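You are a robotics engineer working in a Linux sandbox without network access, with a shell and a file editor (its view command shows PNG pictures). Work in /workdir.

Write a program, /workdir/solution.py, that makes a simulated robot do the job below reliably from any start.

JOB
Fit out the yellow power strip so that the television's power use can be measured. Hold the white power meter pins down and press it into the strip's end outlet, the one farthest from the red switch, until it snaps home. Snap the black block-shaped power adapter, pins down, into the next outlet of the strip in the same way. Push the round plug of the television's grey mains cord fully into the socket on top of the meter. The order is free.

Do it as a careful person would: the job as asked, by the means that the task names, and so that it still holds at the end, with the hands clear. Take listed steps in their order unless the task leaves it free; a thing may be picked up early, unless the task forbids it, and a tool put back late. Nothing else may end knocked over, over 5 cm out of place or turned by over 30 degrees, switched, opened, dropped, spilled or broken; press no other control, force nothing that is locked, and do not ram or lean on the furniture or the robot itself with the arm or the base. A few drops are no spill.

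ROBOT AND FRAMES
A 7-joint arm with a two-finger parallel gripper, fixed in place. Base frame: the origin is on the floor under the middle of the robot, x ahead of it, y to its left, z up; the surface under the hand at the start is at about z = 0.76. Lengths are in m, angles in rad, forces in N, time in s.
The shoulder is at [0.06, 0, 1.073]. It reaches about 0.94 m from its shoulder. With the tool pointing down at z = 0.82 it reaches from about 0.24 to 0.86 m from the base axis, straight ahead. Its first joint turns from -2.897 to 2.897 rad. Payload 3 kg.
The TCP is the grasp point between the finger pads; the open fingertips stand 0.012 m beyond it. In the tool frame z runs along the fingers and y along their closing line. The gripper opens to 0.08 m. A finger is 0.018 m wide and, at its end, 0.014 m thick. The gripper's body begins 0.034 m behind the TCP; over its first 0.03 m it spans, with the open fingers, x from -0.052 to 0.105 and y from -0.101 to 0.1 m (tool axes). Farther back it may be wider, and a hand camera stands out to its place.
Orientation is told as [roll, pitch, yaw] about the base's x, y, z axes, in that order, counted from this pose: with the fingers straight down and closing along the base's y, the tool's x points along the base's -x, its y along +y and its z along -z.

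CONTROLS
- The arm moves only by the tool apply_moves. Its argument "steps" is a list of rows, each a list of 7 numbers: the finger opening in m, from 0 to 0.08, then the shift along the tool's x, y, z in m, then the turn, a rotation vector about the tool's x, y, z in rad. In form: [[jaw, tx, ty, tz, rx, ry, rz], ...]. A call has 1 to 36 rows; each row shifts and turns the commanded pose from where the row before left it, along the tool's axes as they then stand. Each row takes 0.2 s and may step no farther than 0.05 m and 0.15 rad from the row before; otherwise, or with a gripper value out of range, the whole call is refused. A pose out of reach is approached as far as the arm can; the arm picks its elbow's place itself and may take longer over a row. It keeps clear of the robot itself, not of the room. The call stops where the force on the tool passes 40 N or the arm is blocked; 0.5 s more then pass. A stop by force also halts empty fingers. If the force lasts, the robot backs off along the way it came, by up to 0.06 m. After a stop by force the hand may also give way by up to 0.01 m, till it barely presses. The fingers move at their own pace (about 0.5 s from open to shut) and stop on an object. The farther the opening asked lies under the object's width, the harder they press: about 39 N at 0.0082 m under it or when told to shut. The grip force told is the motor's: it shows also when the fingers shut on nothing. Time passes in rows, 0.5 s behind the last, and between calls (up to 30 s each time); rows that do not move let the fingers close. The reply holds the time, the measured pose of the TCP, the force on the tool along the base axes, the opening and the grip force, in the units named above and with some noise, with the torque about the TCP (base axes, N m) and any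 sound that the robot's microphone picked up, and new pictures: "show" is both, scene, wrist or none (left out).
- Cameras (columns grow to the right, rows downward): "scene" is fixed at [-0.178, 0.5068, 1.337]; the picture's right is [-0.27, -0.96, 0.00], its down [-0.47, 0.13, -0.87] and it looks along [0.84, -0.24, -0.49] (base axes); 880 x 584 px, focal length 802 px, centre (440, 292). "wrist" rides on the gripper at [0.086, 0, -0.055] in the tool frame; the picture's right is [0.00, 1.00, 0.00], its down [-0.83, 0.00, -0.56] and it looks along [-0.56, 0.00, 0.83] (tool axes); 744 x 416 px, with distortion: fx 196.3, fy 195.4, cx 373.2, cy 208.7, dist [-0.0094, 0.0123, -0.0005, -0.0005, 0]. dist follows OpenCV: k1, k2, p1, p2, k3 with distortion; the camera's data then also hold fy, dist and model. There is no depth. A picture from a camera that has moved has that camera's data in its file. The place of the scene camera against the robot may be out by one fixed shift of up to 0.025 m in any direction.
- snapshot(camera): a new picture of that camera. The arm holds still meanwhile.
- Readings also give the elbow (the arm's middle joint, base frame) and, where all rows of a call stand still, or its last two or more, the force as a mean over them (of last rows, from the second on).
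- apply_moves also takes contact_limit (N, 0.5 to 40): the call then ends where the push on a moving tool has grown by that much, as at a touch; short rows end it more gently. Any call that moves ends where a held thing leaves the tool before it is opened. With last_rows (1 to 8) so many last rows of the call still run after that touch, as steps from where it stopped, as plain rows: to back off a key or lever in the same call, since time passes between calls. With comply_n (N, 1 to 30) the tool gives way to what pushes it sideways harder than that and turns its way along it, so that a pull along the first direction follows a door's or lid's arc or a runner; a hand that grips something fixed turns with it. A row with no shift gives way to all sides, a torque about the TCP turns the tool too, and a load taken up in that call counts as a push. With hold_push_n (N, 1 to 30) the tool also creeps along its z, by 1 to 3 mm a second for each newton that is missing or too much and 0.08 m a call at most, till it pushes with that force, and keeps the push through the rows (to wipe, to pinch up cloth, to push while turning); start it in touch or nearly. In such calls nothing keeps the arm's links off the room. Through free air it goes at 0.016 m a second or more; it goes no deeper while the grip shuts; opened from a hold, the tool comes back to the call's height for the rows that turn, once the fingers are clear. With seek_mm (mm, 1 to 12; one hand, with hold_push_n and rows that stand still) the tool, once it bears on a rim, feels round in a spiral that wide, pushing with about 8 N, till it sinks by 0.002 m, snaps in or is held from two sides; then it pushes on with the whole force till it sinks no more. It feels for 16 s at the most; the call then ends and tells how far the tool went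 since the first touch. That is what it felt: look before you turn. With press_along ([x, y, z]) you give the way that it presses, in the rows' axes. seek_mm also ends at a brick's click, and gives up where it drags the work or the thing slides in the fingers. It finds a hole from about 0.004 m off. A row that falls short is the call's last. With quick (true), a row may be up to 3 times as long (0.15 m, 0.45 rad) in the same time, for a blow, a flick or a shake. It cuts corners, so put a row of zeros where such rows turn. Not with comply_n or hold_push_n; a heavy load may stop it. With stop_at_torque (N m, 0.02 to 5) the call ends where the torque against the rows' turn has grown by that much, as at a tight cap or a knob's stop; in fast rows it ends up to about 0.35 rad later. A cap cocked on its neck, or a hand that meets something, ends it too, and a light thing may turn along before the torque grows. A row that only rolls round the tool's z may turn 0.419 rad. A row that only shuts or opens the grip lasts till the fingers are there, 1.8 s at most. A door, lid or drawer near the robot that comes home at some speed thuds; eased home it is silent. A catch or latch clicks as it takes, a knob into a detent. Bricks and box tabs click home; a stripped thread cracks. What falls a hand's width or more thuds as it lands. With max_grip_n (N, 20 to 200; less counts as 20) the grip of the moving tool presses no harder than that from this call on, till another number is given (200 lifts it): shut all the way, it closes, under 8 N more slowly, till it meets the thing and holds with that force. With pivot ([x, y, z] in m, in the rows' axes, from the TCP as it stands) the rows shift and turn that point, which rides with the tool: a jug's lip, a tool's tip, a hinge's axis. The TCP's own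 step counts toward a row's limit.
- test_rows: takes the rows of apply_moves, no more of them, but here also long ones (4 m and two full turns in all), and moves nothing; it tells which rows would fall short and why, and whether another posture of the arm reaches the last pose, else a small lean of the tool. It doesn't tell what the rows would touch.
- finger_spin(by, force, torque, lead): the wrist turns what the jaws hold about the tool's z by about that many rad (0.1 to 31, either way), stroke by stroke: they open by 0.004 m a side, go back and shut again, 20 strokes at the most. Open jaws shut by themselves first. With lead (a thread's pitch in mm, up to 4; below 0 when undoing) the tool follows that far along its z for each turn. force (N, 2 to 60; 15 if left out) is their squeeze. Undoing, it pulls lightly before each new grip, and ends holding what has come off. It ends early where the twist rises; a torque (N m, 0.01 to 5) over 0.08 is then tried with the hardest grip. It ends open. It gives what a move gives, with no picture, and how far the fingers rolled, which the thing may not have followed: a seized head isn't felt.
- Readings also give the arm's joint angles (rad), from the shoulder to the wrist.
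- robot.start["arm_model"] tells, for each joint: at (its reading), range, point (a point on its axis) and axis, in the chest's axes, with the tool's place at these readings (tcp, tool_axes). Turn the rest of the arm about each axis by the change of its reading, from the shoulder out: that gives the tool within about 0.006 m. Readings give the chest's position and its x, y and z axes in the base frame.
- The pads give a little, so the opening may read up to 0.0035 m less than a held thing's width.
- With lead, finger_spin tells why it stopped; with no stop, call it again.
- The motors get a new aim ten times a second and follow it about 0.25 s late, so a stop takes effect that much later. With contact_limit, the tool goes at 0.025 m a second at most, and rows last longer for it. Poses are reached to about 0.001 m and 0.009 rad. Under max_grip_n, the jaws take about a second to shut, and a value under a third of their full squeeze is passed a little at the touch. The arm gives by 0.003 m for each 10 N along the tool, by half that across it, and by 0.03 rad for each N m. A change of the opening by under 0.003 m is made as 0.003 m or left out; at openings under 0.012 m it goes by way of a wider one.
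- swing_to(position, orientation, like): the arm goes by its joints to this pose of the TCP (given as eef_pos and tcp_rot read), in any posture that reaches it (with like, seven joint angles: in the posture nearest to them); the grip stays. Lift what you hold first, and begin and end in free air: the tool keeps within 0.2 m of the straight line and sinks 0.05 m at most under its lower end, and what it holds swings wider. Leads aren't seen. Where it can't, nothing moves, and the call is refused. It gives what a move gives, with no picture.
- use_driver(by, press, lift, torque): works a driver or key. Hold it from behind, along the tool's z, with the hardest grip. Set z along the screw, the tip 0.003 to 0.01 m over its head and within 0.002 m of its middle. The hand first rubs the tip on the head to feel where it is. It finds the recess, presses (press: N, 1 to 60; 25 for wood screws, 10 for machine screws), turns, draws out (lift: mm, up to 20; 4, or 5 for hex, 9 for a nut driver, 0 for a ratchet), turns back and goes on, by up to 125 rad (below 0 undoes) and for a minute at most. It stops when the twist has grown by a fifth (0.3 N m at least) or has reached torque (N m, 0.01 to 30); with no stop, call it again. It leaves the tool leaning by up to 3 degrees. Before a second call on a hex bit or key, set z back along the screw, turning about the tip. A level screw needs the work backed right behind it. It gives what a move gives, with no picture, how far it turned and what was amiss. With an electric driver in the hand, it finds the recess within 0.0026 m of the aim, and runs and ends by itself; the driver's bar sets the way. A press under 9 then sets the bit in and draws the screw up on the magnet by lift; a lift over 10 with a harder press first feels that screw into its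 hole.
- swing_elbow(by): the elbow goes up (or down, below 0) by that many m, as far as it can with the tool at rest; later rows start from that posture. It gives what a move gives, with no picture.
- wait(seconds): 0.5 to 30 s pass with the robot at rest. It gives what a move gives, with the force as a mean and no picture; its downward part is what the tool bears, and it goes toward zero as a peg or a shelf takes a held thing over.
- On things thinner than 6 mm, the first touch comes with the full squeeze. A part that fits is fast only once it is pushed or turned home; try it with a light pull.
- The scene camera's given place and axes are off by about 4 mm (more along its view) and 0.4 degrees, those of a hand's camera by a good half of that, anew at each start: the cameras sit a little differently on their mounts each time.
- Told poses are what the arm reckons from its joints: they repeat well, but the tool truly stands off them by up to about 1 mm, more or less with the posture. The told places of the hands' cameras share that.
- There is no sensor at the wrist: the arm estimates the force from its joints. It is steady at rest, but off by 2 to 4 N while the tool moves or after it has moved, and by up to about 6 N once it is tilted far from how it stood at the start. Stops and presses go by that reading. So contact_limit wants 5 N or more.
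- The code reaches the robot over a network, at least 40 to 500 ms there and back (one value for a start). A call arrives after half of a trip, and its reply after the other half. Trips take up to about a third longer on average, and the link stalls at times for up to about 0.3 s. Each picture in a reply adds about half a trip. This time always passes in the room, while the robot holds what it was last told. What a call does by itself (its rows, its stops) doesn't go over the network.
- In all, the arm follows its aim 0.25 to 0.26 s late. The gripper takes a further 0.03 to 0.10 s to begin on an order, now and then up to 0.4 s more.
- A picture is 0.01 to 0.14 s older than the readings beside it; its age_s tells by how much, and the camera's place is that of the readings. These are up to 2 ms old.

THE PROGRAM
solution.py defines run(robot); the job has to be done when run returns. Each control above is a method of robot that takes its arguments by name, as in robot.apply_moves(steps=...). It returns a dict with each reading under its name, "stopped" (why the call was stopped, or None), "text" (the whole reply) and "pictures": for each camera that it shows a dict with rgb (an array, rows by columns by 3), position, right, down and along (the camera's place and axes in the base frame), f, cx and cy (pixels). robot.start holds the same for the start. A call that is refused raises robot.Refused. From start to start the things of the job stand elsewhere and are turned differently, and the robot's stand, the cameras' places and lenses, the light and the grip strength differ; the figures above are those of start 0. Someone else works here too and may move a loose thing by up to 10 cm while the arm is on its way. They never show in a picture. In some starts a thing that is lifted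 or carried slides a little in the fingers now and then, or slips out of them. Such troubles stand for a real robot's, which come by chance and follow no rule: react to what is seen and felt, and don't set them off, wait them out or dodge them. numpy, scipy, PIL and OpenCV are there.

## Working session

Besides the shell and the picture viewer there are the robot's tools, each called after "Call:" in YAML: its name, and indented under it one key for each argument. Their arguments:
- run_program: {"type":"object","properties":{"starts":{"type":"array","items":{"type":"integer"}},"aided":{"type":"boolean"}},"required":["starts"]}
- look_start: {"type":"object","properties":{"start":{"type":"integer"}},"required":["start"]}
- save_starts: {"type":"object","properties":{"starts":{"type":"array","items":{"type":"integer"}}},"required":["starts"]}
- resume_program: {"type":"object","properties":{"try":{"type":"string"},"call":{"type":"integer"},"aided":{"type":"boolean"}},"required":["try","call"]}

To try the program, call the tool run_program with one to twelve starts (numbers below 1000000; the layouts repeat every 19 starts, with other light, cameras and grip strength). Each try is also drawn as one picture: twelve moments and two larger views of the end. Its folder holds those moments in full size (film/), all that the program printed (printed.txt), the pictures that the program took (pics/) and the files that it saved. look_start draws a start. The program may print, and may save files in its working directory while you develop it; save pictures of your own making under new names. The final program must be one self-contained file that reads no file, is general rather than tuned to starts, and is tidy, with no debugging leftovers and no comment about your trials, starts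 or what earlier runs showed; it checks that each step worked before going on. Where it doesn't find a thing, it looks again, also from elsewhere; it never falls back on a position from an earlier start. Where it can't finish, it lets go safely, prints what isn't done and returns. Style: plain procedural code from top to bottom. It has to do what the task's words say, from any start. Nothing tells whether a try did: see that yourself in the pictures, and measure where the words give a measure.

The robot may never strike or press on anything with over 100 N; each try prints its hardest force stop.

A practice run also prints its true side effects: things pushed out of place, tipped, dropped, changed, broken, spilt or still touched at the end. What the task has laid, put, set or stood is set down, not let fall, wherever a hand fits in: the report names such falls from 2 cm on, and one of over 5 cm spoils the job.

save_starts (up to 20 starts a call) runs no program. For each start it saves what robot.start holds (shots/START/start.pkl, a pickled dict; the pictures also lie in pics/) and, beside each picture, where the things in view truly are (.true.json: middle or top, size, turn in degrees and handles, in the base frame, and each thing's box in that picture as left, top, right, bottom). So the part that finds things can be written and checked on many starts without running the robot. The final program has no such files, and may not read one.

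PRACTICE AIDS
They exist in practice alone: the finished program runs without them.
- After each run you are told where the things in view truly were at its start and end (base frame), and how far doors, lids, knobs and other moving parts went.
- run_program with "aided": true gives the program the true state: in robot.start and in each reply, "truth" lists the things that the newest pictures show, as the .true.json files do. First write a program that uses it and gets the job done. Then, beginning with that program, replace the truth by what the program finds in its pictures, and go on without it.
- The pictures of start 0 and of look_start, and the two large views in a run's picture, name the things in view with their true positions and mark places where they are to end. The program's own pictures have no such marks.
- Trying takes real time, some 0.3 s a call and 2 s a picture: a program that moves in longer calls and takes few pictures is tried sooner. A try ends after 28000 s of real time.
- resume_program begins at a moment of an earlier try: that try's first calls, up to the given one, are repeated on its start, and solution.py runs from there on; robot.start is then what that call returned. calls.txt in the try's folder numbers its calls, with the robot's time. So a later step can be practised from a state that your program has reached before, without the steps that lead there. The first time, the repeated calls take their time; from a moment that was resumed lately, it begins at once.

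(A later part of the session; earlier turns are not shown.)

```bash
cd /workdir; cat src/a_head.py src/b_geom.py src/b_things.py src/c_arm.py
```

```text
"""Plug the adapter and the power meter into the strip, and the television into the meter.

Poses are 4x4 matrices, lengths are in metres and angles in degrees unless a name says otherwise.
The frame of each of the three things lies in its face, amid its pins, with the pins along -z;
a socket's frame lies in its plate. A thing is home when it has snapped and its frame meets its socket's.
"""
from collections import deque
from contextlib import suppress
from itertools import islice, product
from types import SimpleNamespace

import cv2
import numpy as np
from numpy.linalg import inv, norm
from scipy.ndimage import gaussian_filter1d, maximum_filter1d, rank_filter
from scipy.optimize import least_squares
from scipy.spatial.transform import Rotation

# ---------------------------------------------------------------- geometry

def frame(position=(0, 0, 0), axes=np.eye(3)):
    pose = np.eye(4)
    pose[:3, :3], pose[:3, 3] = axes, position
    return pose


def shift(x=0.0, y=0.0, z=0.0):
    return frame((x, y, z))


def turn(axis, degrees):
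    return frame(axes=Rotation.from_euler(axis, degrees, degrees=True).as_matrix())


def nudge(step):
    """The pose of a shift followed by a rotation vector."""
    return frame(step[:3], cv2.Rodrigues(np.asarray(step[3:], float))[0])


def step_between(a, b):
    """The shift and rotation vector, in the axes of a, that lead from a to b."""
    change = inv(a) @ b
    return np.r_[change[:3, 3], Rotation.from_matrix(change[:3, :3]).as_rotvec()]


def gap(a, b):
    """The distance and the angle between two poses."""
    step = step_between(a, b)
    return norm(step[:3]), np.degrees(norm(step[3:]))


def place(pose, points):
    return np.asarray(points) @ pose[:3, :3].T + pose[:3, 3]


def heading(vector):
    return np.degrees(np.arctan2(vector[1], vector[0]))


def level(vector):
    """The level unit vector with the same heading."""
    return turn("z", heading(vector))[:3, 0]


def tilt_of(pose):
    """The angle between a pose's z axis and the vertical."""
    return np.degrees(np.arccos(np.clip(pose[2, 2], -1, 1)))


def wrap(degrees):
    return (degrees + 180) % 360 - 180


def block(low, high, radius=0.0):
    """Points whose hull is a box with rounded edges."""
    low, high = np.array(low) + radius, np.array(high) - radius
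    octant = np.array([(i, j, 3 - i - j) for i in range(4) for j in range(4 - i)], float)
    octant *= radius / norm(octant, axis=1, keepdims=True)
    signs = [np.array([x, y, z]) for x in (-1, 1) for y in (-1, 1) for z in (-1, 1)]
    return np.unique(np.vstack([np.where(s > 0, high, low) + s * octant for s in signs]), axis=0)


def lattice(low, high, grain=0.01):
    """Points that fill a box."""
    ticks = [np.linspace(a, b, int((b - a) / grain) + 2) for a, b in zip(low, high)]
    return np.stack(np.meshgrid(*ticks), -1).reshape(-1, 3)


def lathe(profile):
    """Points of a body turned about z, from (radius, height) pairs."""
    angles = np.radians(np.arange(0, 360, 12))
    return np.array([(r * np.cos(a), r * np.sin(a), z) for r, z in profile for a in angles])


# ---------------------------------------------------------------- shapes

PINS = np.array([(-0.007, 0.0054, 0), (0.007, 0.0054, 0), (0, -0.0086, 0)])
PIN_LENGTH = 0.016
BLADES = [block(pin - (0.0009, 0.003, 0.0155), pin + (0.0009, 0.003, 0)) for pin in PINS]
PLATE_HEIGHT = 0.035
SEATED = 0.0035  # a thing that has snapped home is measured no higher than this over its plate
CEILING = 0.13  # no loose thing on the table is taller
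GRAIN = 0.005  # of the height map
END_OUTLET, NEXT_OUTLET, LAST_OUTLET = np.eye(4), shift(x=-0.1282), shift(x=-0.2514)
METER_SOCKET = shift(0.0018, -0.0003, 0.044)
SOCKETS = [END_OUTLET, NEXT_OUTLET, LAST_OUTLET, END_OUTLET @ METER_SOCKET]
NECK, NECK_WIDTH = (0, 0, 0.042), 0.0108
METER_KEYS = np.array([(-0.077, 0.011, 0.04), (-0.031, 0.027, 0.049)])
CORD_ARCH = lattice((-0.02, -0.02, 0.05), (0.02, 0.02, 0.095))  # where the stiff cord bends behind the plug
CORD_STUB = block((-0.0205, 0.032, 0.037), (-0.0165, 0.041, 0.041))

# seat: where it belongs, in the strip's frame; parts: convex pieces of the shape;
# channel and sign: the colour step at its edge (0: either way);
# mark, girth, anchor: the patch by which it is spotted, the patch's radius and where that lies;
# rests: the attitudes in which it may lie, each tried at every yaw_step;
# stages: how it may be set down after a tumble, as (steps left to stand on its pins, axis, angles).
STRIP = SimpleNamespace(
    name="power strip", channel="yellow", sign=1,
    parts=[block((-0.325, -0.031, -0.035), (0.035, 0.031, -0.001), 0.006)], feet=[],
    mark=lambda view: view.red > 0.15, girth=(0.006, 0.02), anchor=(-0.301, 0, 0),
    rests=[np.eye(4)], yaw_step=10)
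ADAPTER = SimpleNamespace(
    name="adapter", seat=NEXT_OUTLET, channel="bright", sign=-1,
    parts=[block((-0.0233, -0.0341, 0.0007), (0.0233, 0.0289, 0.0453), 0.0035)], feet=BLADES,
    mark=lambda view: (view.bright < 0.45) | (view.bright < 0.75) & (view.pale > 0.35 * view.bright),
    girth=(0.014, 0.042), anchor=(0, -0.002, 0.023),
    rests=[np.eye(4), turn("x", 90), turn("y", 90), turn("x", 35), turn("y", 35)], yaw_step=36,
    stages=[(0, "x", [0]), (0.5, "x", [37, -37]), (0.6, "y", [45, -45]), (1, "x", [90]), (1, "y", [90, -90])])
METER = SimpleNamespace(
    name="power meter", seat=END_OUTLET, channel="pale", sign=1,
    parts=[block((-0.0968, -0.03, 0.004), (0.0287, 0.03, 0.0428), 0.0042)], feet=BLADES,
    mark=lambda view: view.pale > 0.6, girth=(0.014, 0.045), anchor=(-0.034, 0, 0.023),
    rests=[turn("y", -14), turn("x", 90), turn("x", 180), turn("x", 35), turn("y", 90)], yaw_step=36,
    stages=[(0, "y", [-14]), (0.1, "y", [10]), (0.6, "x", [50, -50]), (1, "y", [90, -90]), (2, "x", [90, -90])])
PLUG = SimpleNamespace(
    name="television plug", seat=END_OUTLET @ METER_SOCKET, channel="pale", sign=0,
    parts=[lathe([(0.0178, 0), (0.0183, 0.003), (0.0179, 0.008), (0.0165, 0.013), (0.0137, 0.018), (0.0095, 0.023)]),
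           lathe([(0.0095, 0.023), (0.0067, 0.03)]), lathe([(0.0067, 0.03), (0.0056, 0.05)])], feet=BLADES,
    mark=lambda view: view.pale > 0.28, girth=(0.012, 0.026), anchor=(0, 0, 0.01),
    rests=[turn("y", 10), turn("y", 45), turn("y", 80), turn("y", 107)], yaw_step=45,
    stages=[(0, "y", [0]), (0.3, "y", [20]), (0.7, "y", [45]), (1.2, "y", [70]), (2, "y", [105])])
THINGS = (ADAPTER, METER, PLUG)

# The hand, in the tool's frame; the finger is drawn with its pad at y = 0.
FINGER = [block((-0.009, 0, -0.01), (0.009, 0.014, 0.012)),
          np.vstack([block((-0.009, 0.008, 0), (0.009, 0.015, 0.001)),
                     block((-0.012, 0.008, -0.036), (0.012, 0.03, -0.035))])]
CAMERA = np.array([0.086, 0.0, -0.055])
BODY = np.vstack([lattice((-0.02, -0.1, -0.05), (0.02, 0.1, -0.034), 0.012),
                  lattice((-0.032, -0.1, -0.09), (0.032, 0.1, -0.05), 0.015),
                  lattice((-0.052, -0.03, -0.09), (-0.03, 0.03, -0.038)),
                  place(frame(CAMERA) @ turn("y", -34), lattice((-0.02, -0.02, -0.038), (0.02, 0.02, 0.002)))])
WRIST = lathe([(0.06, -0.13), (0.06, -0.17), (0.07, -0.21), (0.07, -0.25), (0.07, -0.29)])
PALM_EDGE = (0.02, 0, -0.036)
LINE_OF_SIGHT = lattice((0.025, -0.008, -0.03), (0.06, 0.008, 0.005))


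# ---------------------------------------------------------------- the arm

state = SimpleNamespace()
OPEN, SHUT = 0.08, 0.0
DOWN = turn("y", 180)


class Trouble(Exception):
    """A step did not work; the words say why."""


class OutOfReach(Trouble):
    pass


def tool_at(position, yaw, lean=0.0):
    """A tool pose with level jaws; a lean above zero lowers the camera's side."""
    return frame(position) @ turn("z", yaw) @ turn("y", -lean) @ DOWN


def tool_of(reply):
    return frame(reply["eef_pos"], Rotation.from_euler("xyz", reply["tcp_rot"]).as_matrix()) @ DOWN


def hand():
    return tool_of(state.reply)


def lean_and_yaw(tool):
    """A tool's attitude as a yaw, followed by a rotation vector about a level axis."""
    axis = np.cross([0, 0, -1], tool[:3, 2])
    lean = axis / np.sinc(np.arccos(np.clip(-tool[2, 2], -1, 1)) / np.pi)
    return lean, heading((nudge(np.r_[0, 0, 0, -lean]) @ tool @ DOWN)[:3, 0])


def arm_pose(joints):
    """The tool's pose and Jacobian at these joint angles."""
    model, pose, axes, points = state.model, frame(state.chest), [], []
    for angle, at, axis, point in zip(joints, model["at"], model["axis"], model["point"]):
        axes.append(pose[:3, :3] @ axis)
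        points.append(place(pose, point))
        swing = cv2.Rodrigues(np.array(axis) * (angle - at))[0]
        pose = pose @ frame(point - swing @ point, swing)
    pose = pose @ frame(model["tcp"], np.transpose(model["tool_axes"]))
    return pose, np.vstack([np.cross(axes, pose[:3, 3] - points).T, np.transpose(axes)])


def posture(goal, margin=0.06):
    """Joint angles that reach this tool pose with the elbow up, or None."""
    low, high = np.transpose(state.model["range"]) + [[margin], [-margin]]
    low[2], high[2] = -state.swivel, state.swivel
    azimuth = heading(goal[:3, 3] - state.model["point"][0])
    middle = np.degrees(low[6] + high[6]) / 2
    roll = middle + wrap(azimuth - lean_and_yaw(goal)[1] - middle)
    joints = np.clip([np.radians(azimuth), 0.5, 0, 1.6, 0, 1.0, np.radians(roll)], low, high)
    weight = np.array([1, 1, 1, 0.3, 0.3, 0.3])
    for _ in range(25):
        pose, jacobian = arm_pose(joints)
        error = weight * np.r_[goal[:3, 3] - pose[:3, 3], cv2.Rodrigues(goal[:3, :3] @ pose[:3, :3].T)[0].ravel()]
        if norm(error) < 5e-4:
            return joints
        freedom = np.array([1, 1, 0.1, 1, 1, 1, 1])
        for _ in range(2):
            effect = jacobian * weight[:, None] * freedom
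            change = freedom * (effect.T @ np.linalg.solve(effect @ effect.T + 4e-4 * np.eye(6), error))
            at_stop = joints == np.where(change > 0, high, low)
            freedom = np.where(at_stop, 0, 1) if at_stop.any() else freedom
        joints = np.clip(joints + change * min(1, 0.5 / (abs(change).max() + 1e-9)), low, high)
    return None


def way_between(start, goal, stride=0.045, twist=0.13):
    """Evenly spaced tool poses from near the hand to the goal, turning the way that the wrist allows."""
    (lean0, yaw0), (lean1, yaw1) = lean_and_yaw(start), lean_and_yaw(goal)
    spin, now = wrap(yaw1 - yaw0), state.reply["joint angles"]
    then = posture(goal, margin=0) if abs(spin) > 20 else None
    if then is not None:
        roll = np.degrees(then[6] - now[6] + then[4] * np.cos(then[5]) - now[4] * np.cos(now[5]))
        allowed = heading(goal[:3, 3]) - heading(start[:3, 3]) - roll
        spin = allowed + wrap(spin - allowed)
    line = goal[:3, 3] - start[:3, 3]
    count = int(max(norm(line) / stride, np.hypot(np.radians(spin), norm(lean1 - lean0)) / twist)) + 1
    return [nudge(np.r_[start[:3, 3] + line * t, lean0 + (lean1 - lean0) * t]) @ turn("z", yaw0 + spin * t) @ DOWN
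            for t in np.linspace(0, 1, count + 1)]


def send(steps, **options):
    """Run steps of the tool with the present jaw setting; tell whether all of them ran."""
    for first in range(0, len(steps), 36):
        rows = [[state.jaw, *map(float, step)] for step in steps[first:first + 36]]
        state.reply = state.robot.apply_moves(steps=rows, **options)
        if "snap" in str(state.reply.get("heard")):
            state.snapped.add(state.task)
        if state.reply["stopped"]:
            return False
    return True


def rest(rows, **options):
    return send(np.zeros((rows, 6)), **options)


def set_jaw(opening):
    state.jaw = opening
    rest(4)


def move(goal, stride=0.045, twist=0.13, within=0.004, **options):
    """Go straight to a tool pose; tell whether the hand got there."""
    for _ in range(3):
        way = way_between(hand(), goal, stride, twist)
        if not send([step_between(a, b) for a, b in zip(way, way[1:])], **options):
            return False
        distance, angle = gap(hand(), goal)
        if distance < within and angle < 1.0:
            return True
    return distance < 2 * within + 0.002 and angle < 3.0


def raised(pose, height):
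    """The pose, lifted to this height above the table if it is lower."""
    return shift(z=max(0, state.table + height - pose[2, 3])) @ pose


def drawn_in(tool):
    """The tool pose, drawn toward the robot until it is in reach."""
    inward = -level(tool[:3, 3])
    for back in np.arange(0, 0.3, 0.02):
        if posture(frame(back * inward) @ tool) is not None:
            return frame(back * inward) @ tool
    raise OutOfReach("a place is out of reach")


def travel(goal):
    """Take the empty hand to a tool pose, well above the things on the table."""
    over = drawn_in(raised(goal, state.headroom))
    if hand()[2, 3] < state.table + state.headroom - 0.01:
        lifted = raised(hand(), state.headroom)
        with suppress(OutOfReach):
            lifted = drawn_in(lifted)
        move(lifted, within=0.01)
    orientation = Rotation.from_matrix((over @ DOWN)[:3, :3]).as_euler("xyz")
    try:
        state.reply = state.robot.swing_to(position=over[:3, 3].tolist(), orientation=orientation.tolist(),
                                           like=posture(over).tolist())
    except state.robot.Refused:
        move(over)
    if gap(hand(), goal)[0] > 0.004 and not move(goal):
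        raise Trouble("the hand was stopped on its way")


def begin(robot):
    state.robot, state.reply, state.jaw = robot, robot.start, OPEN
    state.model, state.chest = robot.start["arm_model"], robot.start["chest position"]
    state.table, state.headroom, state.mount = 0.76, 0.2, np.eye(4)
    state.places, state.views, state.load, state.calibrated = {}, deque(maxlen=16), None, False
    state.task, state.snapped, state.home = None, set(), []
    state.blocked, state.remedy, state.swivel = [], None, 0.1
```

View /workdir/v/a.png

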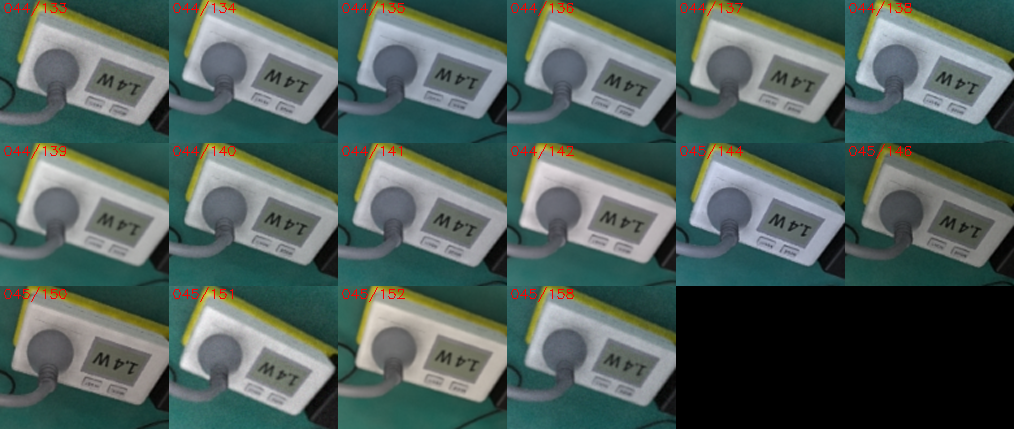

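```bash
cd /workdir; cat src/d_see.py src/e_find.py
```

```text
# ---------------------------------------------------------------- seeing

def project(view, points):
    """Pixel positions of points given in the base frame."""
    seen = place(inv(view.told @ state.mount), points)
    return seen[..., :2] / np.maximum(seen[..., 2:], 0.005) * view.lens.diagonal()[:2] + view.lens[:2, 2]


def sample(image, pixels):
    pixels = np.atleast_3d(pixels).astype(np.float32)
    return cv2.remap(image, pixels, None, cv2.INTER_LINEAR)


def cover(view, parts):
    """A mask of the pixels that these convex parts, given in the base frame, cover."""
    mask = np.zeros(view.rgb.shape[:2], np.uint8)
    for part in parts:
        hull = cv2.convexHull(np.round(np.clip(project(view, part), -3e3, 3e3) * 16).astype(np.int32))
        cv2.fillConvexPoly(mask, hull, 1, shift=4)
    return mask


def view_of(reply):
    """The hand camera's picture, with colour channels that are scaled to the table's colour.

    clear marks what the hand does not hide; room tells how far down from the ceiling each line of sight is free.
    """
    picture = reply["pictures"]["wrist"]
    axes = Rotation.from_matrix(np.transpose([picture[key] for key in ("right", "down", "along")])).as_matrix()
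    lens = np.array([[picture["f"], 0, picture["cx"]], [0, picture["fy"], picture["cy"]], [0, 0, 1]])
    raw = picture["rgb"].astype(np.float32)
    source, _ = cv2.initUndistortRectifyMap(lens, np.array(picture["dist"]), None, lens, raw.shape[1::-1], cv2.CV_32FC2)
    view = SimpleNamespace(rgb=cv2.remap(raw, source, None, cv2.INTER_CUBIC), lens=lens,
                           told=frame(picture["position"], axes), tool=tool_of(reply))
    red, green, blue = cv2.split(cv2.GaussianBlur(view.rgb, (0, 0), 0.7))
    teal = (green > 1.4 * red) & (blue > 1.3 * red) & (green > 30)
    table = np.median(view.rgb[teal], axis=0) if teal.any() else np.array([35.0, 110.0, 100.0])
    view.bright = np.maximum(green, red) / table[1]
    view.pale = np.maximum(np.minimum(red, blue) - green * table[0] / table[1], 0) / (table[1] - table[0])
    view.yellow = np.maximum(np.minimum(red, green) - blue, 0) / table[1]
    view.red = np.maximum(red - 1.5 * np.maximum(green, blue), 0) / table[1]
    fingers = [(part + [0, reply["opening"] / 2, 0]) * [1, side, 1] for part in FINGER for side in (-1, 1)]
    hidden = cover(view, [place(view.tool, part) for part in fingers])
    hidden[int(project(view, place(view.tool, PALM_EDGE))[1]):] = 1
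    view.clear = cv2.erode(sample(np.ones_like(hidden), source) * (1 - hidden), np.ones((5, 5)), borderValue=0)
    bare = (view.pale < 0.3 * view.bright) & (blue > 0.6 * green) & (view.bright > 0.4)
    room = np.where(bare, CEILING, (view.yellow > 0.35) * (CEILING - PLATE_HEIGHT))
    view.room = cv2.erode(np.float32(view.clear * room), np.ones((3, 3)))
    return view


def look(tool=None):
    if tool is not None:
        travel(tool)
    rest(1, show="wrist")
    view = view_of(state.reply)
    if tool is not None:
        state.views.append(view)
    return view


def grid(plane, half, grain):
    """Points that cover a square in the xy plane of a pose."""
    ticks = np.arange(-round(half / grain), round(half / grain) + 1) * grain
    x, y = np.meshgrid(ticks, ticks)
    return place(plane, np.dstack([x, y, 0 * x]))


def find_slots(view, guess, reach=0.012, turns=(0,)):
    """The pixel positions of a socket's three slots, sought near the guess; None if they are not seen."""
    grain = 0.00025
    x, y = grid(np.eye(4), 0.016, grain).transpose(2, 0, 1)[:2]
    pattern = sum((abs(x - u) < 0.0015) & (abs(y - v) < 0.0039) for u, v, _ in PINS)
    pattern = cv2.GaussianBlur(1 - pattern.astype(np.float32), (0, 0), 2.5)
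    found = []
    for angle in turns:
        plane = guess @ turn("z", angle)
        image = sample(view.bright, project(view, grid(plane, 0.016 + reach, grain)))
        _, score, _, (column, row) = cv2.minMaxLoc(cv2.matchTemplate(image, pattern, cv2.TM_CCOEFF_NORMED))
        found.append((score, plane @ shift(column * grain - reach, row * grain - reach),
                      image[row:row + len(x), column:column + len(x)]))
    score, plane, patch = max(found, key=lambda entry: entry[0])
    if score < 0.7:
        return None
    slots = PINS.copy()
    for slot in slots:
        for _ in range(3):
            window = (abs(x - slot[0]) < 0.0035) & (abs(y - slot[1]) < 0.006)
            plate, hole = np.percentile(patch[window], 80), patch[window].min()
            dark = window * np.clip((plate - patch) / (plate - hole + 1e-6) - 0.15, 1e-6, 0.5)
            slot[:2] = (dark * x).sum() / dark.sum(), (dark * y).sum() / dark.sum()
    pixels = project(view, place(plane, slots))
    return pixels if sample(view.clear, pixels[None]).all() else None


def outline(view, pose, parts):
    """Points on a shape's visible silhouette, in the shape's frame, and its outward normals there."""
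    hulls, points, normals, owner = [], [], [], []
    for index, part in enumerate(parts):
        pixels = project(view, place(pose, part))
        ring = cv2.convexHull(pixels.astype(np.float32), returnPoints=False).ravel()
        hulls.append(pixels[ring].astype(np.float32))
        ring = np.r_[ring, ring[0]]
        sides = np.diff(pixels[ring], axis=0)
        run = np.r_[0, np.cumsum(norm(sides, axis=1))]
        stops = np.linspace(0, run[-1], int(min(run[-1] / 2 + 1, 120)), endpoint=False)
        along = sides[np.searchsorted(run[1:-1], stops, side="right")]
        points.append(np.transpose([np.interp(stops, run, column) for column in part[ring].T]))
        normals.append(along[:, ::-1] * [1, -1] / (norm(along, axis=1, keepdims=True) + 1e-9))
        owner += [index] * len(stops)
    points, normals = np.vstack(points), np.vstack(normals)
    pixels = project(view, place(pose, points))
    keep = sample(view.clear, pixels[None])[0] > 0
    for index, hull in enumerate(hulls if len(hulls) > 1 else []):
        keep &= [other == index or cv2.pointPolygonTest(hull, tuple(pixel), False) < 0
                 for other, pixel in zip(owner, pixels + normals)]
    return points[keep], normals[keep]


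def find_edges(view, thing, pixels, normals, reach):
    """How far along each normal the thing's edge lies, in pixels, and how plain it is (0 to 1)."""
    ticks = np.arange(-reach - 3, reach + 3.1, 0.5)
    line = pixels[:, None] + ticks[:, None] * normals[:, None]
    profile = sample(getattr(view, thing.channel), line)
    inside, outside = profile[:, :-10], profile[:, 10:]
    sign = thing.sign or np.where(profile[:, -1:] > 1.3 * profile[:, :1] + 0.2, -1, 1)
    slope = sign * (profile[:, 3:-7] - profile[:, 7:-3])
    contrast = sign * (inside - outside) / (np.maximum(inside, outside) + 0.1)
    before, here, after, ticks = slope[:, :-2], slope[:, 1:-1], slope[:, 2:], ticks[6:-6]
    plain = np.clip(contrast[:, 1:-1] * 3 - 0.5, 0, 1) * (here >= before) * (here > after)
    plain *= sample(view.clear, line[:, 6:-6])
    steep = np.maximum(here, 0) / (slope.max(axis=1, keepdims=True) + 1e-6)
    best = np.arange(len(pixels)), np.argmax(plain * (1 + steep) * (1 - 0.5 * (ticks / reach) ** 2), axis=1)
    bend = np.minimum(before[best] - 2 * here[best] + after[best], -1e-6)
    return ticks[best[1]] + np.clip(0.25 * (before[best] - after[best]) / bend, -0.5, 0.5), plain[best]


def fit(views, thing, pose, reaches=(10, 8, 6, 5, 4, 3, 2, 2), doubts=lambda pose: []):
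    """Fit a thing's silhouette to the views; give its pose and the share of the outline that agrees.

    doubts(pose) lists how far a pose strays from what else is known of it, in standard deviations.
    """
    share = 0.0
    for reach in reaches:
        edges = []
        for view in views:
            points, normals = outline(view, pose, thing.parts)
            if len(points):
                pixels = project(view, place(pose, points))
                offset, plain = find_edges(view, thing, pixels, normals, reach)
                edges.append((view, points, normals, (pixels * normals).sum(axis=1) + offset, plain))
        if sum(len(edge[1]) for edge in edges) < 12:
            return pose, 0.0

        def misses(pose):
            return np.concatenate([(project(view, place(pose, points)) * normals).sum(axis=1) - target
                                   for view, points, normals, target, _ in edges] + [doubts(pose)])

        plain, miss = np.concatenate([edge[4] for edge in edges]), misses(pose)
        scale = np.array([0.001] * 3 + [0.02] * 3)
        slopes = np.transpose([(misses(pose @ nudge(step)) - miss) * 10 for step in np.diag(scale / 10)])
        step, weight = np.zeros(6), np.ones(len(miss))
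        for _ in range(4):
            left = (miss + slopes @ step)[:len(plain)]
            weight[:len(plain)] = plain / (1 + (left / (0.3 * reach)) ** 2)
            step = -np.linalg.solve(slopes.T * weight @ slopes + 0.1 * np.eye(6), slopes.T * weight @ miss)
        pose, share = pose @ nudge(step * scale), np.mean((plain > 0.3) & (abs(left) < 1.2))
    return pose, share


def close_up(view, centre, radius, size=72):
    """An enlarged part of a view."""
    pixel = project(view, centre)
    zoom = size / 2 / norm(project(view, centre + radius * view.told[:3, 0]) - pixel)
    warp = np.array([[zoom, 0, size / 2 - zoom * pixel[0]], [0, zoom, size / 2 - zoom * pixel[1]], [0, 0, 1]])
    return SimpleNamespace(told=view.told, lens=warp @ view.lens, zoom=zoom,
                           rgb=cv2.warpAffine(view.rgb, warp[:2], (size, size)),
                           clear=cv2.warpAffine(view.clear, warp[:2], (size, size)))


def pin_evidence(view, thing, pose, twists=(0,)):
    """For each twist of a thing about its z axis, how well its pins explain the picture there.

    The pins mirror their surroundings, so each face may have any colour.
    """
    view = close_up(view, place(pose, (0, 0, -PIN_LENGTH / 2)), 0.026, 84)
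    camera = place(inv(pose), (view.told @ state.mount)[:3, 3])
    body = cover(view, [place(pose, part) for part in thing.parts])
    window = cover(view, [place(pose, lathe([(0.015, 0), (0.015, -0.015)]))]) & view.clear
    rim = cv2.morphologyEx(body, cv2.MORPH_GRADIENT, np.ones((7, 7)))
    window = (window & (1 - rim) & (1 - body if camera[2] > 0 else 1)) > 0
    if window.sum() < 200:
        return np.zeros(len(twists))
    rows, columns = np.array(np.nonzero(window)) / len(window) - 0.5
    backdrop = [rows ** i * columns ** j for i in range(5) for j in range(5 - i)] + [body[window]]
    colours = np.log(np.maximum(view.rgb[window], 0) + 20)

    def unexplained(terms):
        terms = np.array(terms, float)
        weights = np.linalg.solve(terms @ terms.T + 1e-6 * np.eye(len(terms)), terms @ colours)
        return np.sum((colours - terms.T @ weights) ** 2)

    evidence = []
    for twist in twists:
        eye, faces, nearer = place(turn("z", -twist), camera), [], np.zeros_like(body)
        for index in np.argsort(norm(PINS - eye, axis=1)):
            for axis in range(3):
                side = np.sign(eye[axis] - BLADES[index][:, axis].mean()) * BLADES[index][:, axis]
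                face = cover(view, [place(pose @ turn("z", twist), BLADES[index][side == side.max()])]) & (1 - nearer)
                faces.append(cv2.GaussianBlur(face.astype(np.float32), (0, 0), 0.8 * view.zoom)[window])
                nearer |= face
        evidence.append(np.log(unexplained(backdrop) / unexplained(backdrop + faces)))
    return np.array(evidence)


# ---------------------------------------------------------------- finding

def lowest(thing, pose):
    """The height of the thing's lowest point above the table."""
    return place(pose, np.vstack(thing.parts + thing.feet))[:, 2].min() - state.table


def resting(thing, spot, attitude, floor=0.0):
    """The pose of a thing that rests at this spot, on the table or on something as high as the floor."""
    pose = frame(spot) @ attitude @ inv(frame(thing.anchor))
    return shift(z=floor - lowest(thing, pose)) @ pose


def best_fit(views, thing, spot, floor=0.0):
    """Fit the thing at a spot, starting from every way in which it may lie; give its pose and share."""
    def doubts(pose):
        return [(lowest(thing, pose) - floor) / (0.001 if len(views) == 1 else 0.008)]

    guesses = [fit(views, thing, resting(thing, spot, turn("z", yaw) @ attitude, floor), (12, 8, 5), doubts)
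               for attitude in thing.rests for yaw in range(0, 360, thing.yaw_step)]
    guesses.sort(key=lambda guess: -guess[1])
    return max((fit(views, thing, pose @ shift(x=slide), doubts=doubts) for pose, _ in guesses[:4]
                for slide in (0, -0.012, 0.012, -0.025, 0.025)), key=lambda guess: guess[1])


def spots(views, thing, middle, half):
    """Places level with the middle where the views show a patch of the thing's colour and size; nearest first."""
    grain = 0.002
    points = grid(frame(middle), half, grain)
    seen = sum(sample(view.clear, project(view, points)) for view in views)
    marked = sum(sample(thing.mark(view) * view.clear, project(view, points)) for view in views)
    patches = cv2.morphologyEx(np.uint8((marked == seen) & (seen > 0)), cv2.MORPH_CLOSE, np.ones((3, 3)))
    girth = cv2.GaussianBlur(cv2.distanceTransform(patches, cv2.DIST_L2, 5), (0, 0), 1) * grain
    peaks = (girth == cv2.dilate(girth, np.ones((21, 21)))) & (girth > thing.girth[0]) & (girth < thing.girth[1])
    found = []
    for row, column in np.argwhere(peaks):
        spot, ring = points[row, column], int(2.2 * girth[row, column] / grain)
        around = patches[max(row - ring, 0):row + ring + 1, max(column - ring, 0):column + ring + 1]
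        if 0.3 < norm(spot[:2]) < 0.95 and around.mean() < 0.65:
            found.append(spot)
    return sorted(found, key=lambda spot: norm(spot - middle))


def sightings(view, thing):
    """Poses that the thing may have in an overview, the likeliest first."""
    below = [*view.told[:2, 3], state.table + 0.03]
    found = [best_fit([view], thing, spot) for spot in spots([view], thing, below, 0.5)]
    return [pose for pose, share in sorted(found, key=lambda entry: -entry[1]) if share > 0.45]


def viewpoint(spot, yaw, lean=0.0, height=0.11):
    """A tool pose over a spot, with a yaw that is counted from the arm's own direction."""
    return drawn_in(tool_at(spot + [0, 0, height], heading(spot) + yaw, lean))


def look_round(spot):
    return [look(viewpoint(spot, yaw, height=0.125)) for yaw in (160, 40, -80)]


def look_wide(spot):
    """Look toward a spot from farther out, to see what stands round it."""
    for yaw in (-20, 100, 195):
        back = spot - 0.08 * turn("z", heading(spot) + yaw)[:3, 0]
        look(viewpoint(back, yaw, height=state.table + state.headroom - spot[2]))


def slots_in(views, guess, sockets, reach, turns):
    """For each socket of a thing that a view shows: the view, the slots in the thing's frame, and their pixels."""
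    seen = [(view, place(socket, PINS), find_slots(view, guess @ socket, reach, turns))
            for view in views for socket in sockets]
    return [entry for entry in seen if entry[2] is not None]


def calibrate(views, strip):
    """Find the strip, the table's height and how the camera sits, from the outlets' slots."""
    seen = slots_in(views, strip, SOCKETS[:2], 0.016, (0,))
    if len({id(view) for view, _, _ in seen}) < 4:
        return None

    def placed(values):
        return strip @ nudge([*values[6:9], 0, 0, values[9]])

    def misses(values):
        state.mount = nudge(values[:6])
        return np.concatenate([(project(view, place(placed(values), slots)) - pixels).ravel()
                               for view, slots, pixels in seen] + [values[:6] / 0.02])

    values = least_squares(misses, np.zeros(10), x_scale=0.01, loss="soft_l1", f_scale=0.3).x
    if misses(values).std() > 0.45:
        state.mount = np.eye(4)
        return None
    state.table, state.calibrated = placed(values)[2, 3] - PLATE_HEIGHT, True
    return placed(values)


def measure_sockets(views, guess, sockets, reach=0.012):
    """Correct the place and yaw of a thing by the slots of its sockets; None if none is seen."""
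    seen = slots_in(views, guess, sockets, reach, (0, -8, 8))
    if not seen:
        return None

    def placed(values):
        return guess @ nudge([values[0], values[1], 0, 0, 0, values[2]])

    answer = least_squares(lambda values: np.concatenate(
        [(project(view, place(placed(values), slots)) - pixels).ravel() for view, slots, pixels in seen]),
        np.zeros(3), x_scale=0.01, loss="soft_l1", f_scale=0.5)
    return placed(answer.x) if np.median(abs(answer.fun)) < 1 else None


def like_poses(thing, pose):
    """The poses in which a box-shaped thing has nearly the same silhouette."""
    quarter = 90 if thing is ADAPTER else 180
    middle = frame(thing.anchor)
    return [pose @ middle @ turn("z", end) @ turn("y", side) @ inv(middle)
            for end in (0, 180) for side in range(0, 360, quarter)]


def stub_darkness(views, pose):
    """How much darker than its surroundings the place of the adapter's cord stub is."""
    darkness = []
    for view in views:
        free = view.clear & (1 - cv2.dilate(cover(view, [place(pose, ADAPTER.parts[0])]), np.ones((3, 3))))
        stub = cover(view, [place(pose, CORD_STUB)])
        around = cv2.dilate(stub, np.ones((11, 11))) & (1 - cv2.dilate(stub, np.ones((5, 5)))) & free
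        if (stub & free).sum() > 8 and around.any():
            darkness.append(1 - view.bright[stub & free > 0].mean() / np.median(view.bright[around > 0]))
    return np.mean(darkness) if darkness else 0.0


def right_way_round(views, thing, pose):
    """Tell by pins, slots and cord which of the like poses the adapter or the meter has; None if none fits."""
    def signs(pose):
        pins = [pin_evidence(view, thing, pose)[0] for view in views]
        worth = sum(evidence - 0.4 for evidence in pins if evidence)
        if thing is ADAPTER:
            return worth + 2 * stub_darkness(views, pose)
        facing = [view for view in views if (inv(pose @ METER_SOCKET) @ view.told)[2, 3] > 0.03]
        return worth + sum(find_slots(view, pose @ METER_SOCKET, 0.004) is not None for view in facing)

    print("signs", np.round(sorted(map(signs, like_poses(thing, pose)))[::-1][:3], 2))
    pose = max(like_poses(thing, pose), key=signs)
    return fit(views, thing, pose, (4, 3, 2))[0] if signs(pose) > 0.25 else None


def inspect_strip(pose):
    """Look at the strip from close by; give its exact pose, or None if it is not there."""
    pose = shift(*pose[:2, 3], state.table + PLATE_HEIGHT) @ turn("z", heading(pose[:3, 0]))
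    stations = (-0.12, 170, -20), (-0.06, 100, 0), (-0.12, 30, -15), (-0.02, 10, 20), (-0.06, -80, 0)
    views = [look(viewpoint(place(pose, (along, 0, 0)), yaw, lean, 0.16 if METER in state.home else 0.1))
             for along, yaw, lean in stations]
    return measure_sockets(views, pose, SOCKETS, 0.016) if state.calibrated else calibrate(views, pose)


def depth_in(socket, pose):
    """How far a thing's face stands over a socket that its pins are in; infinite if they are not."""
    offset = step_between(socket, pose)
    print("depth", np.round(offset * [1e3, 1e3, 1e3, 57.3, 57.3, 57.3], 1))
    entered = norm(offset[:2]) < 0.015 and -0.005 < offset[2] < PIN_LENGTH - 0.004 and tilt_of(pose) < 12
    return offset[2] if entered else np.inf


def seen_in_socket(views, thing, guess):
    """The pose of a thing whose pins the views show in its socket, or None.

    The plug's cord may hide much of its outline; then it counts that the socket's slots are covered.
    """
    socket, (pose, share) = state.places[STRIP.name] @ thing.seat, fit(views, thing, guess)
    print("in socket", thing.name, round(share, 2))
    if np.isinf(depth_in(socket, pose)) or share < 0.3:
        return None
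    return pose if share > 0.5 or thing is PLUG and not slots_in(views, socket, SOCKETS[:1], 0.012, (0,)) else None


def by_strip(point):
    """Whether a point lies over the strip or close beside it."""
    return inside(place(inv(state.places[STRIP.name]), point) * [1, 1, 0], STRIP, 0.07)


def make_out(views, thing, guess):
    """The pose and share of the thing that the views show near a guess, on the table or on top of the others."""
    def worth(entry):
        ceiling = 0.1 if by_strip(place(entry[0], thing.anchor)) else 0.03
        return entry[1] * (-0.01 < lowest(thing, entry[0]) < ceiling)

    best, spot = fit(views, thing, guess), place(guess, thing.anchor)
    for floor in (0, PLATE_HEIGHT, PLATE_HEIGHT + METER_SOCKET[2, 3]):
        middle = np.r_[spot[:2], state.table + floor + 0.025]
        for near in spots(views, thing, middle, 0.16)[:2] or [middle]:
            if worth(best) < 0.75 and (floor == 0 or by_strip(near)):
                best = max(best, best_fit(views, thing, near, floor), key=worth)
    return best[0], worth(best)


def inspect(thing, pose):
    """Look round the place of a pose from close by; give the thing's exact pose, or None if it is not there."""
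    if thing is STRIP:
        return inspect_strip(pose)
    for _ in range(2):
        spot = place(pose, thing.anchor)
        views = look_round(spot)
        seated = seen_in_socket(views, thing, pose)
        if seated is not None:
            return seated
        pose, share = make_out(views, thing, pose)
        print("inspect", thing.name, round(share, 2), np.round(place(pose, thing.anchor), 3), round(tilt_of(pose)), round(lowest(thing, pose), 3))
        if share < 0.45 or norm(place(pose, thing.anchor)[:2] - spot[:2]) < 0.04:
            break
    if share < 0.6:
        return None
    return pose if thing is PLUG else right_way_round(views, thing, pose)


def guesses_for(thing):
    """Where the thing was last known to be, and then what one overview after another shows."""
    if thing.name in state.places:
        yield state.places[thing.name]
    near = state.places.get(thing.name, state.places.get(STRIP.name, hand()))[:3, 3]
    for swing, radius in ((0, 0.52), (-20, 0.45), (15, 0.66), (-45, 0.6), (45, 0.45)):
        azimuth = heading(near) + swing
        lookout = tool_at(place(turn("z", azimuth), (radius, 0, state.table + 0.32)), azimuth + 180, -25)
        yield from sightings(look(drawn_in(lookout)), thing)[:2]


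def note(thing, pose):
    """Keep a thing's pose in mind; what is plugged into the strip goes with the strip."""
    state.places[thing.name] = pose
    for seated in state.home:
        state.places[seated.name] = state.places[STRIP.name] @ seated.seat


def find(thing):
    for guess in guesses_for(thing):
        try:
            pose = inspect(thing, guess)
        except OutOfReach:
            continue
        if pose is not None:
            note(thing, pose)
            return pose
    raise Trouble(f"the {thing.name} was not found")
```

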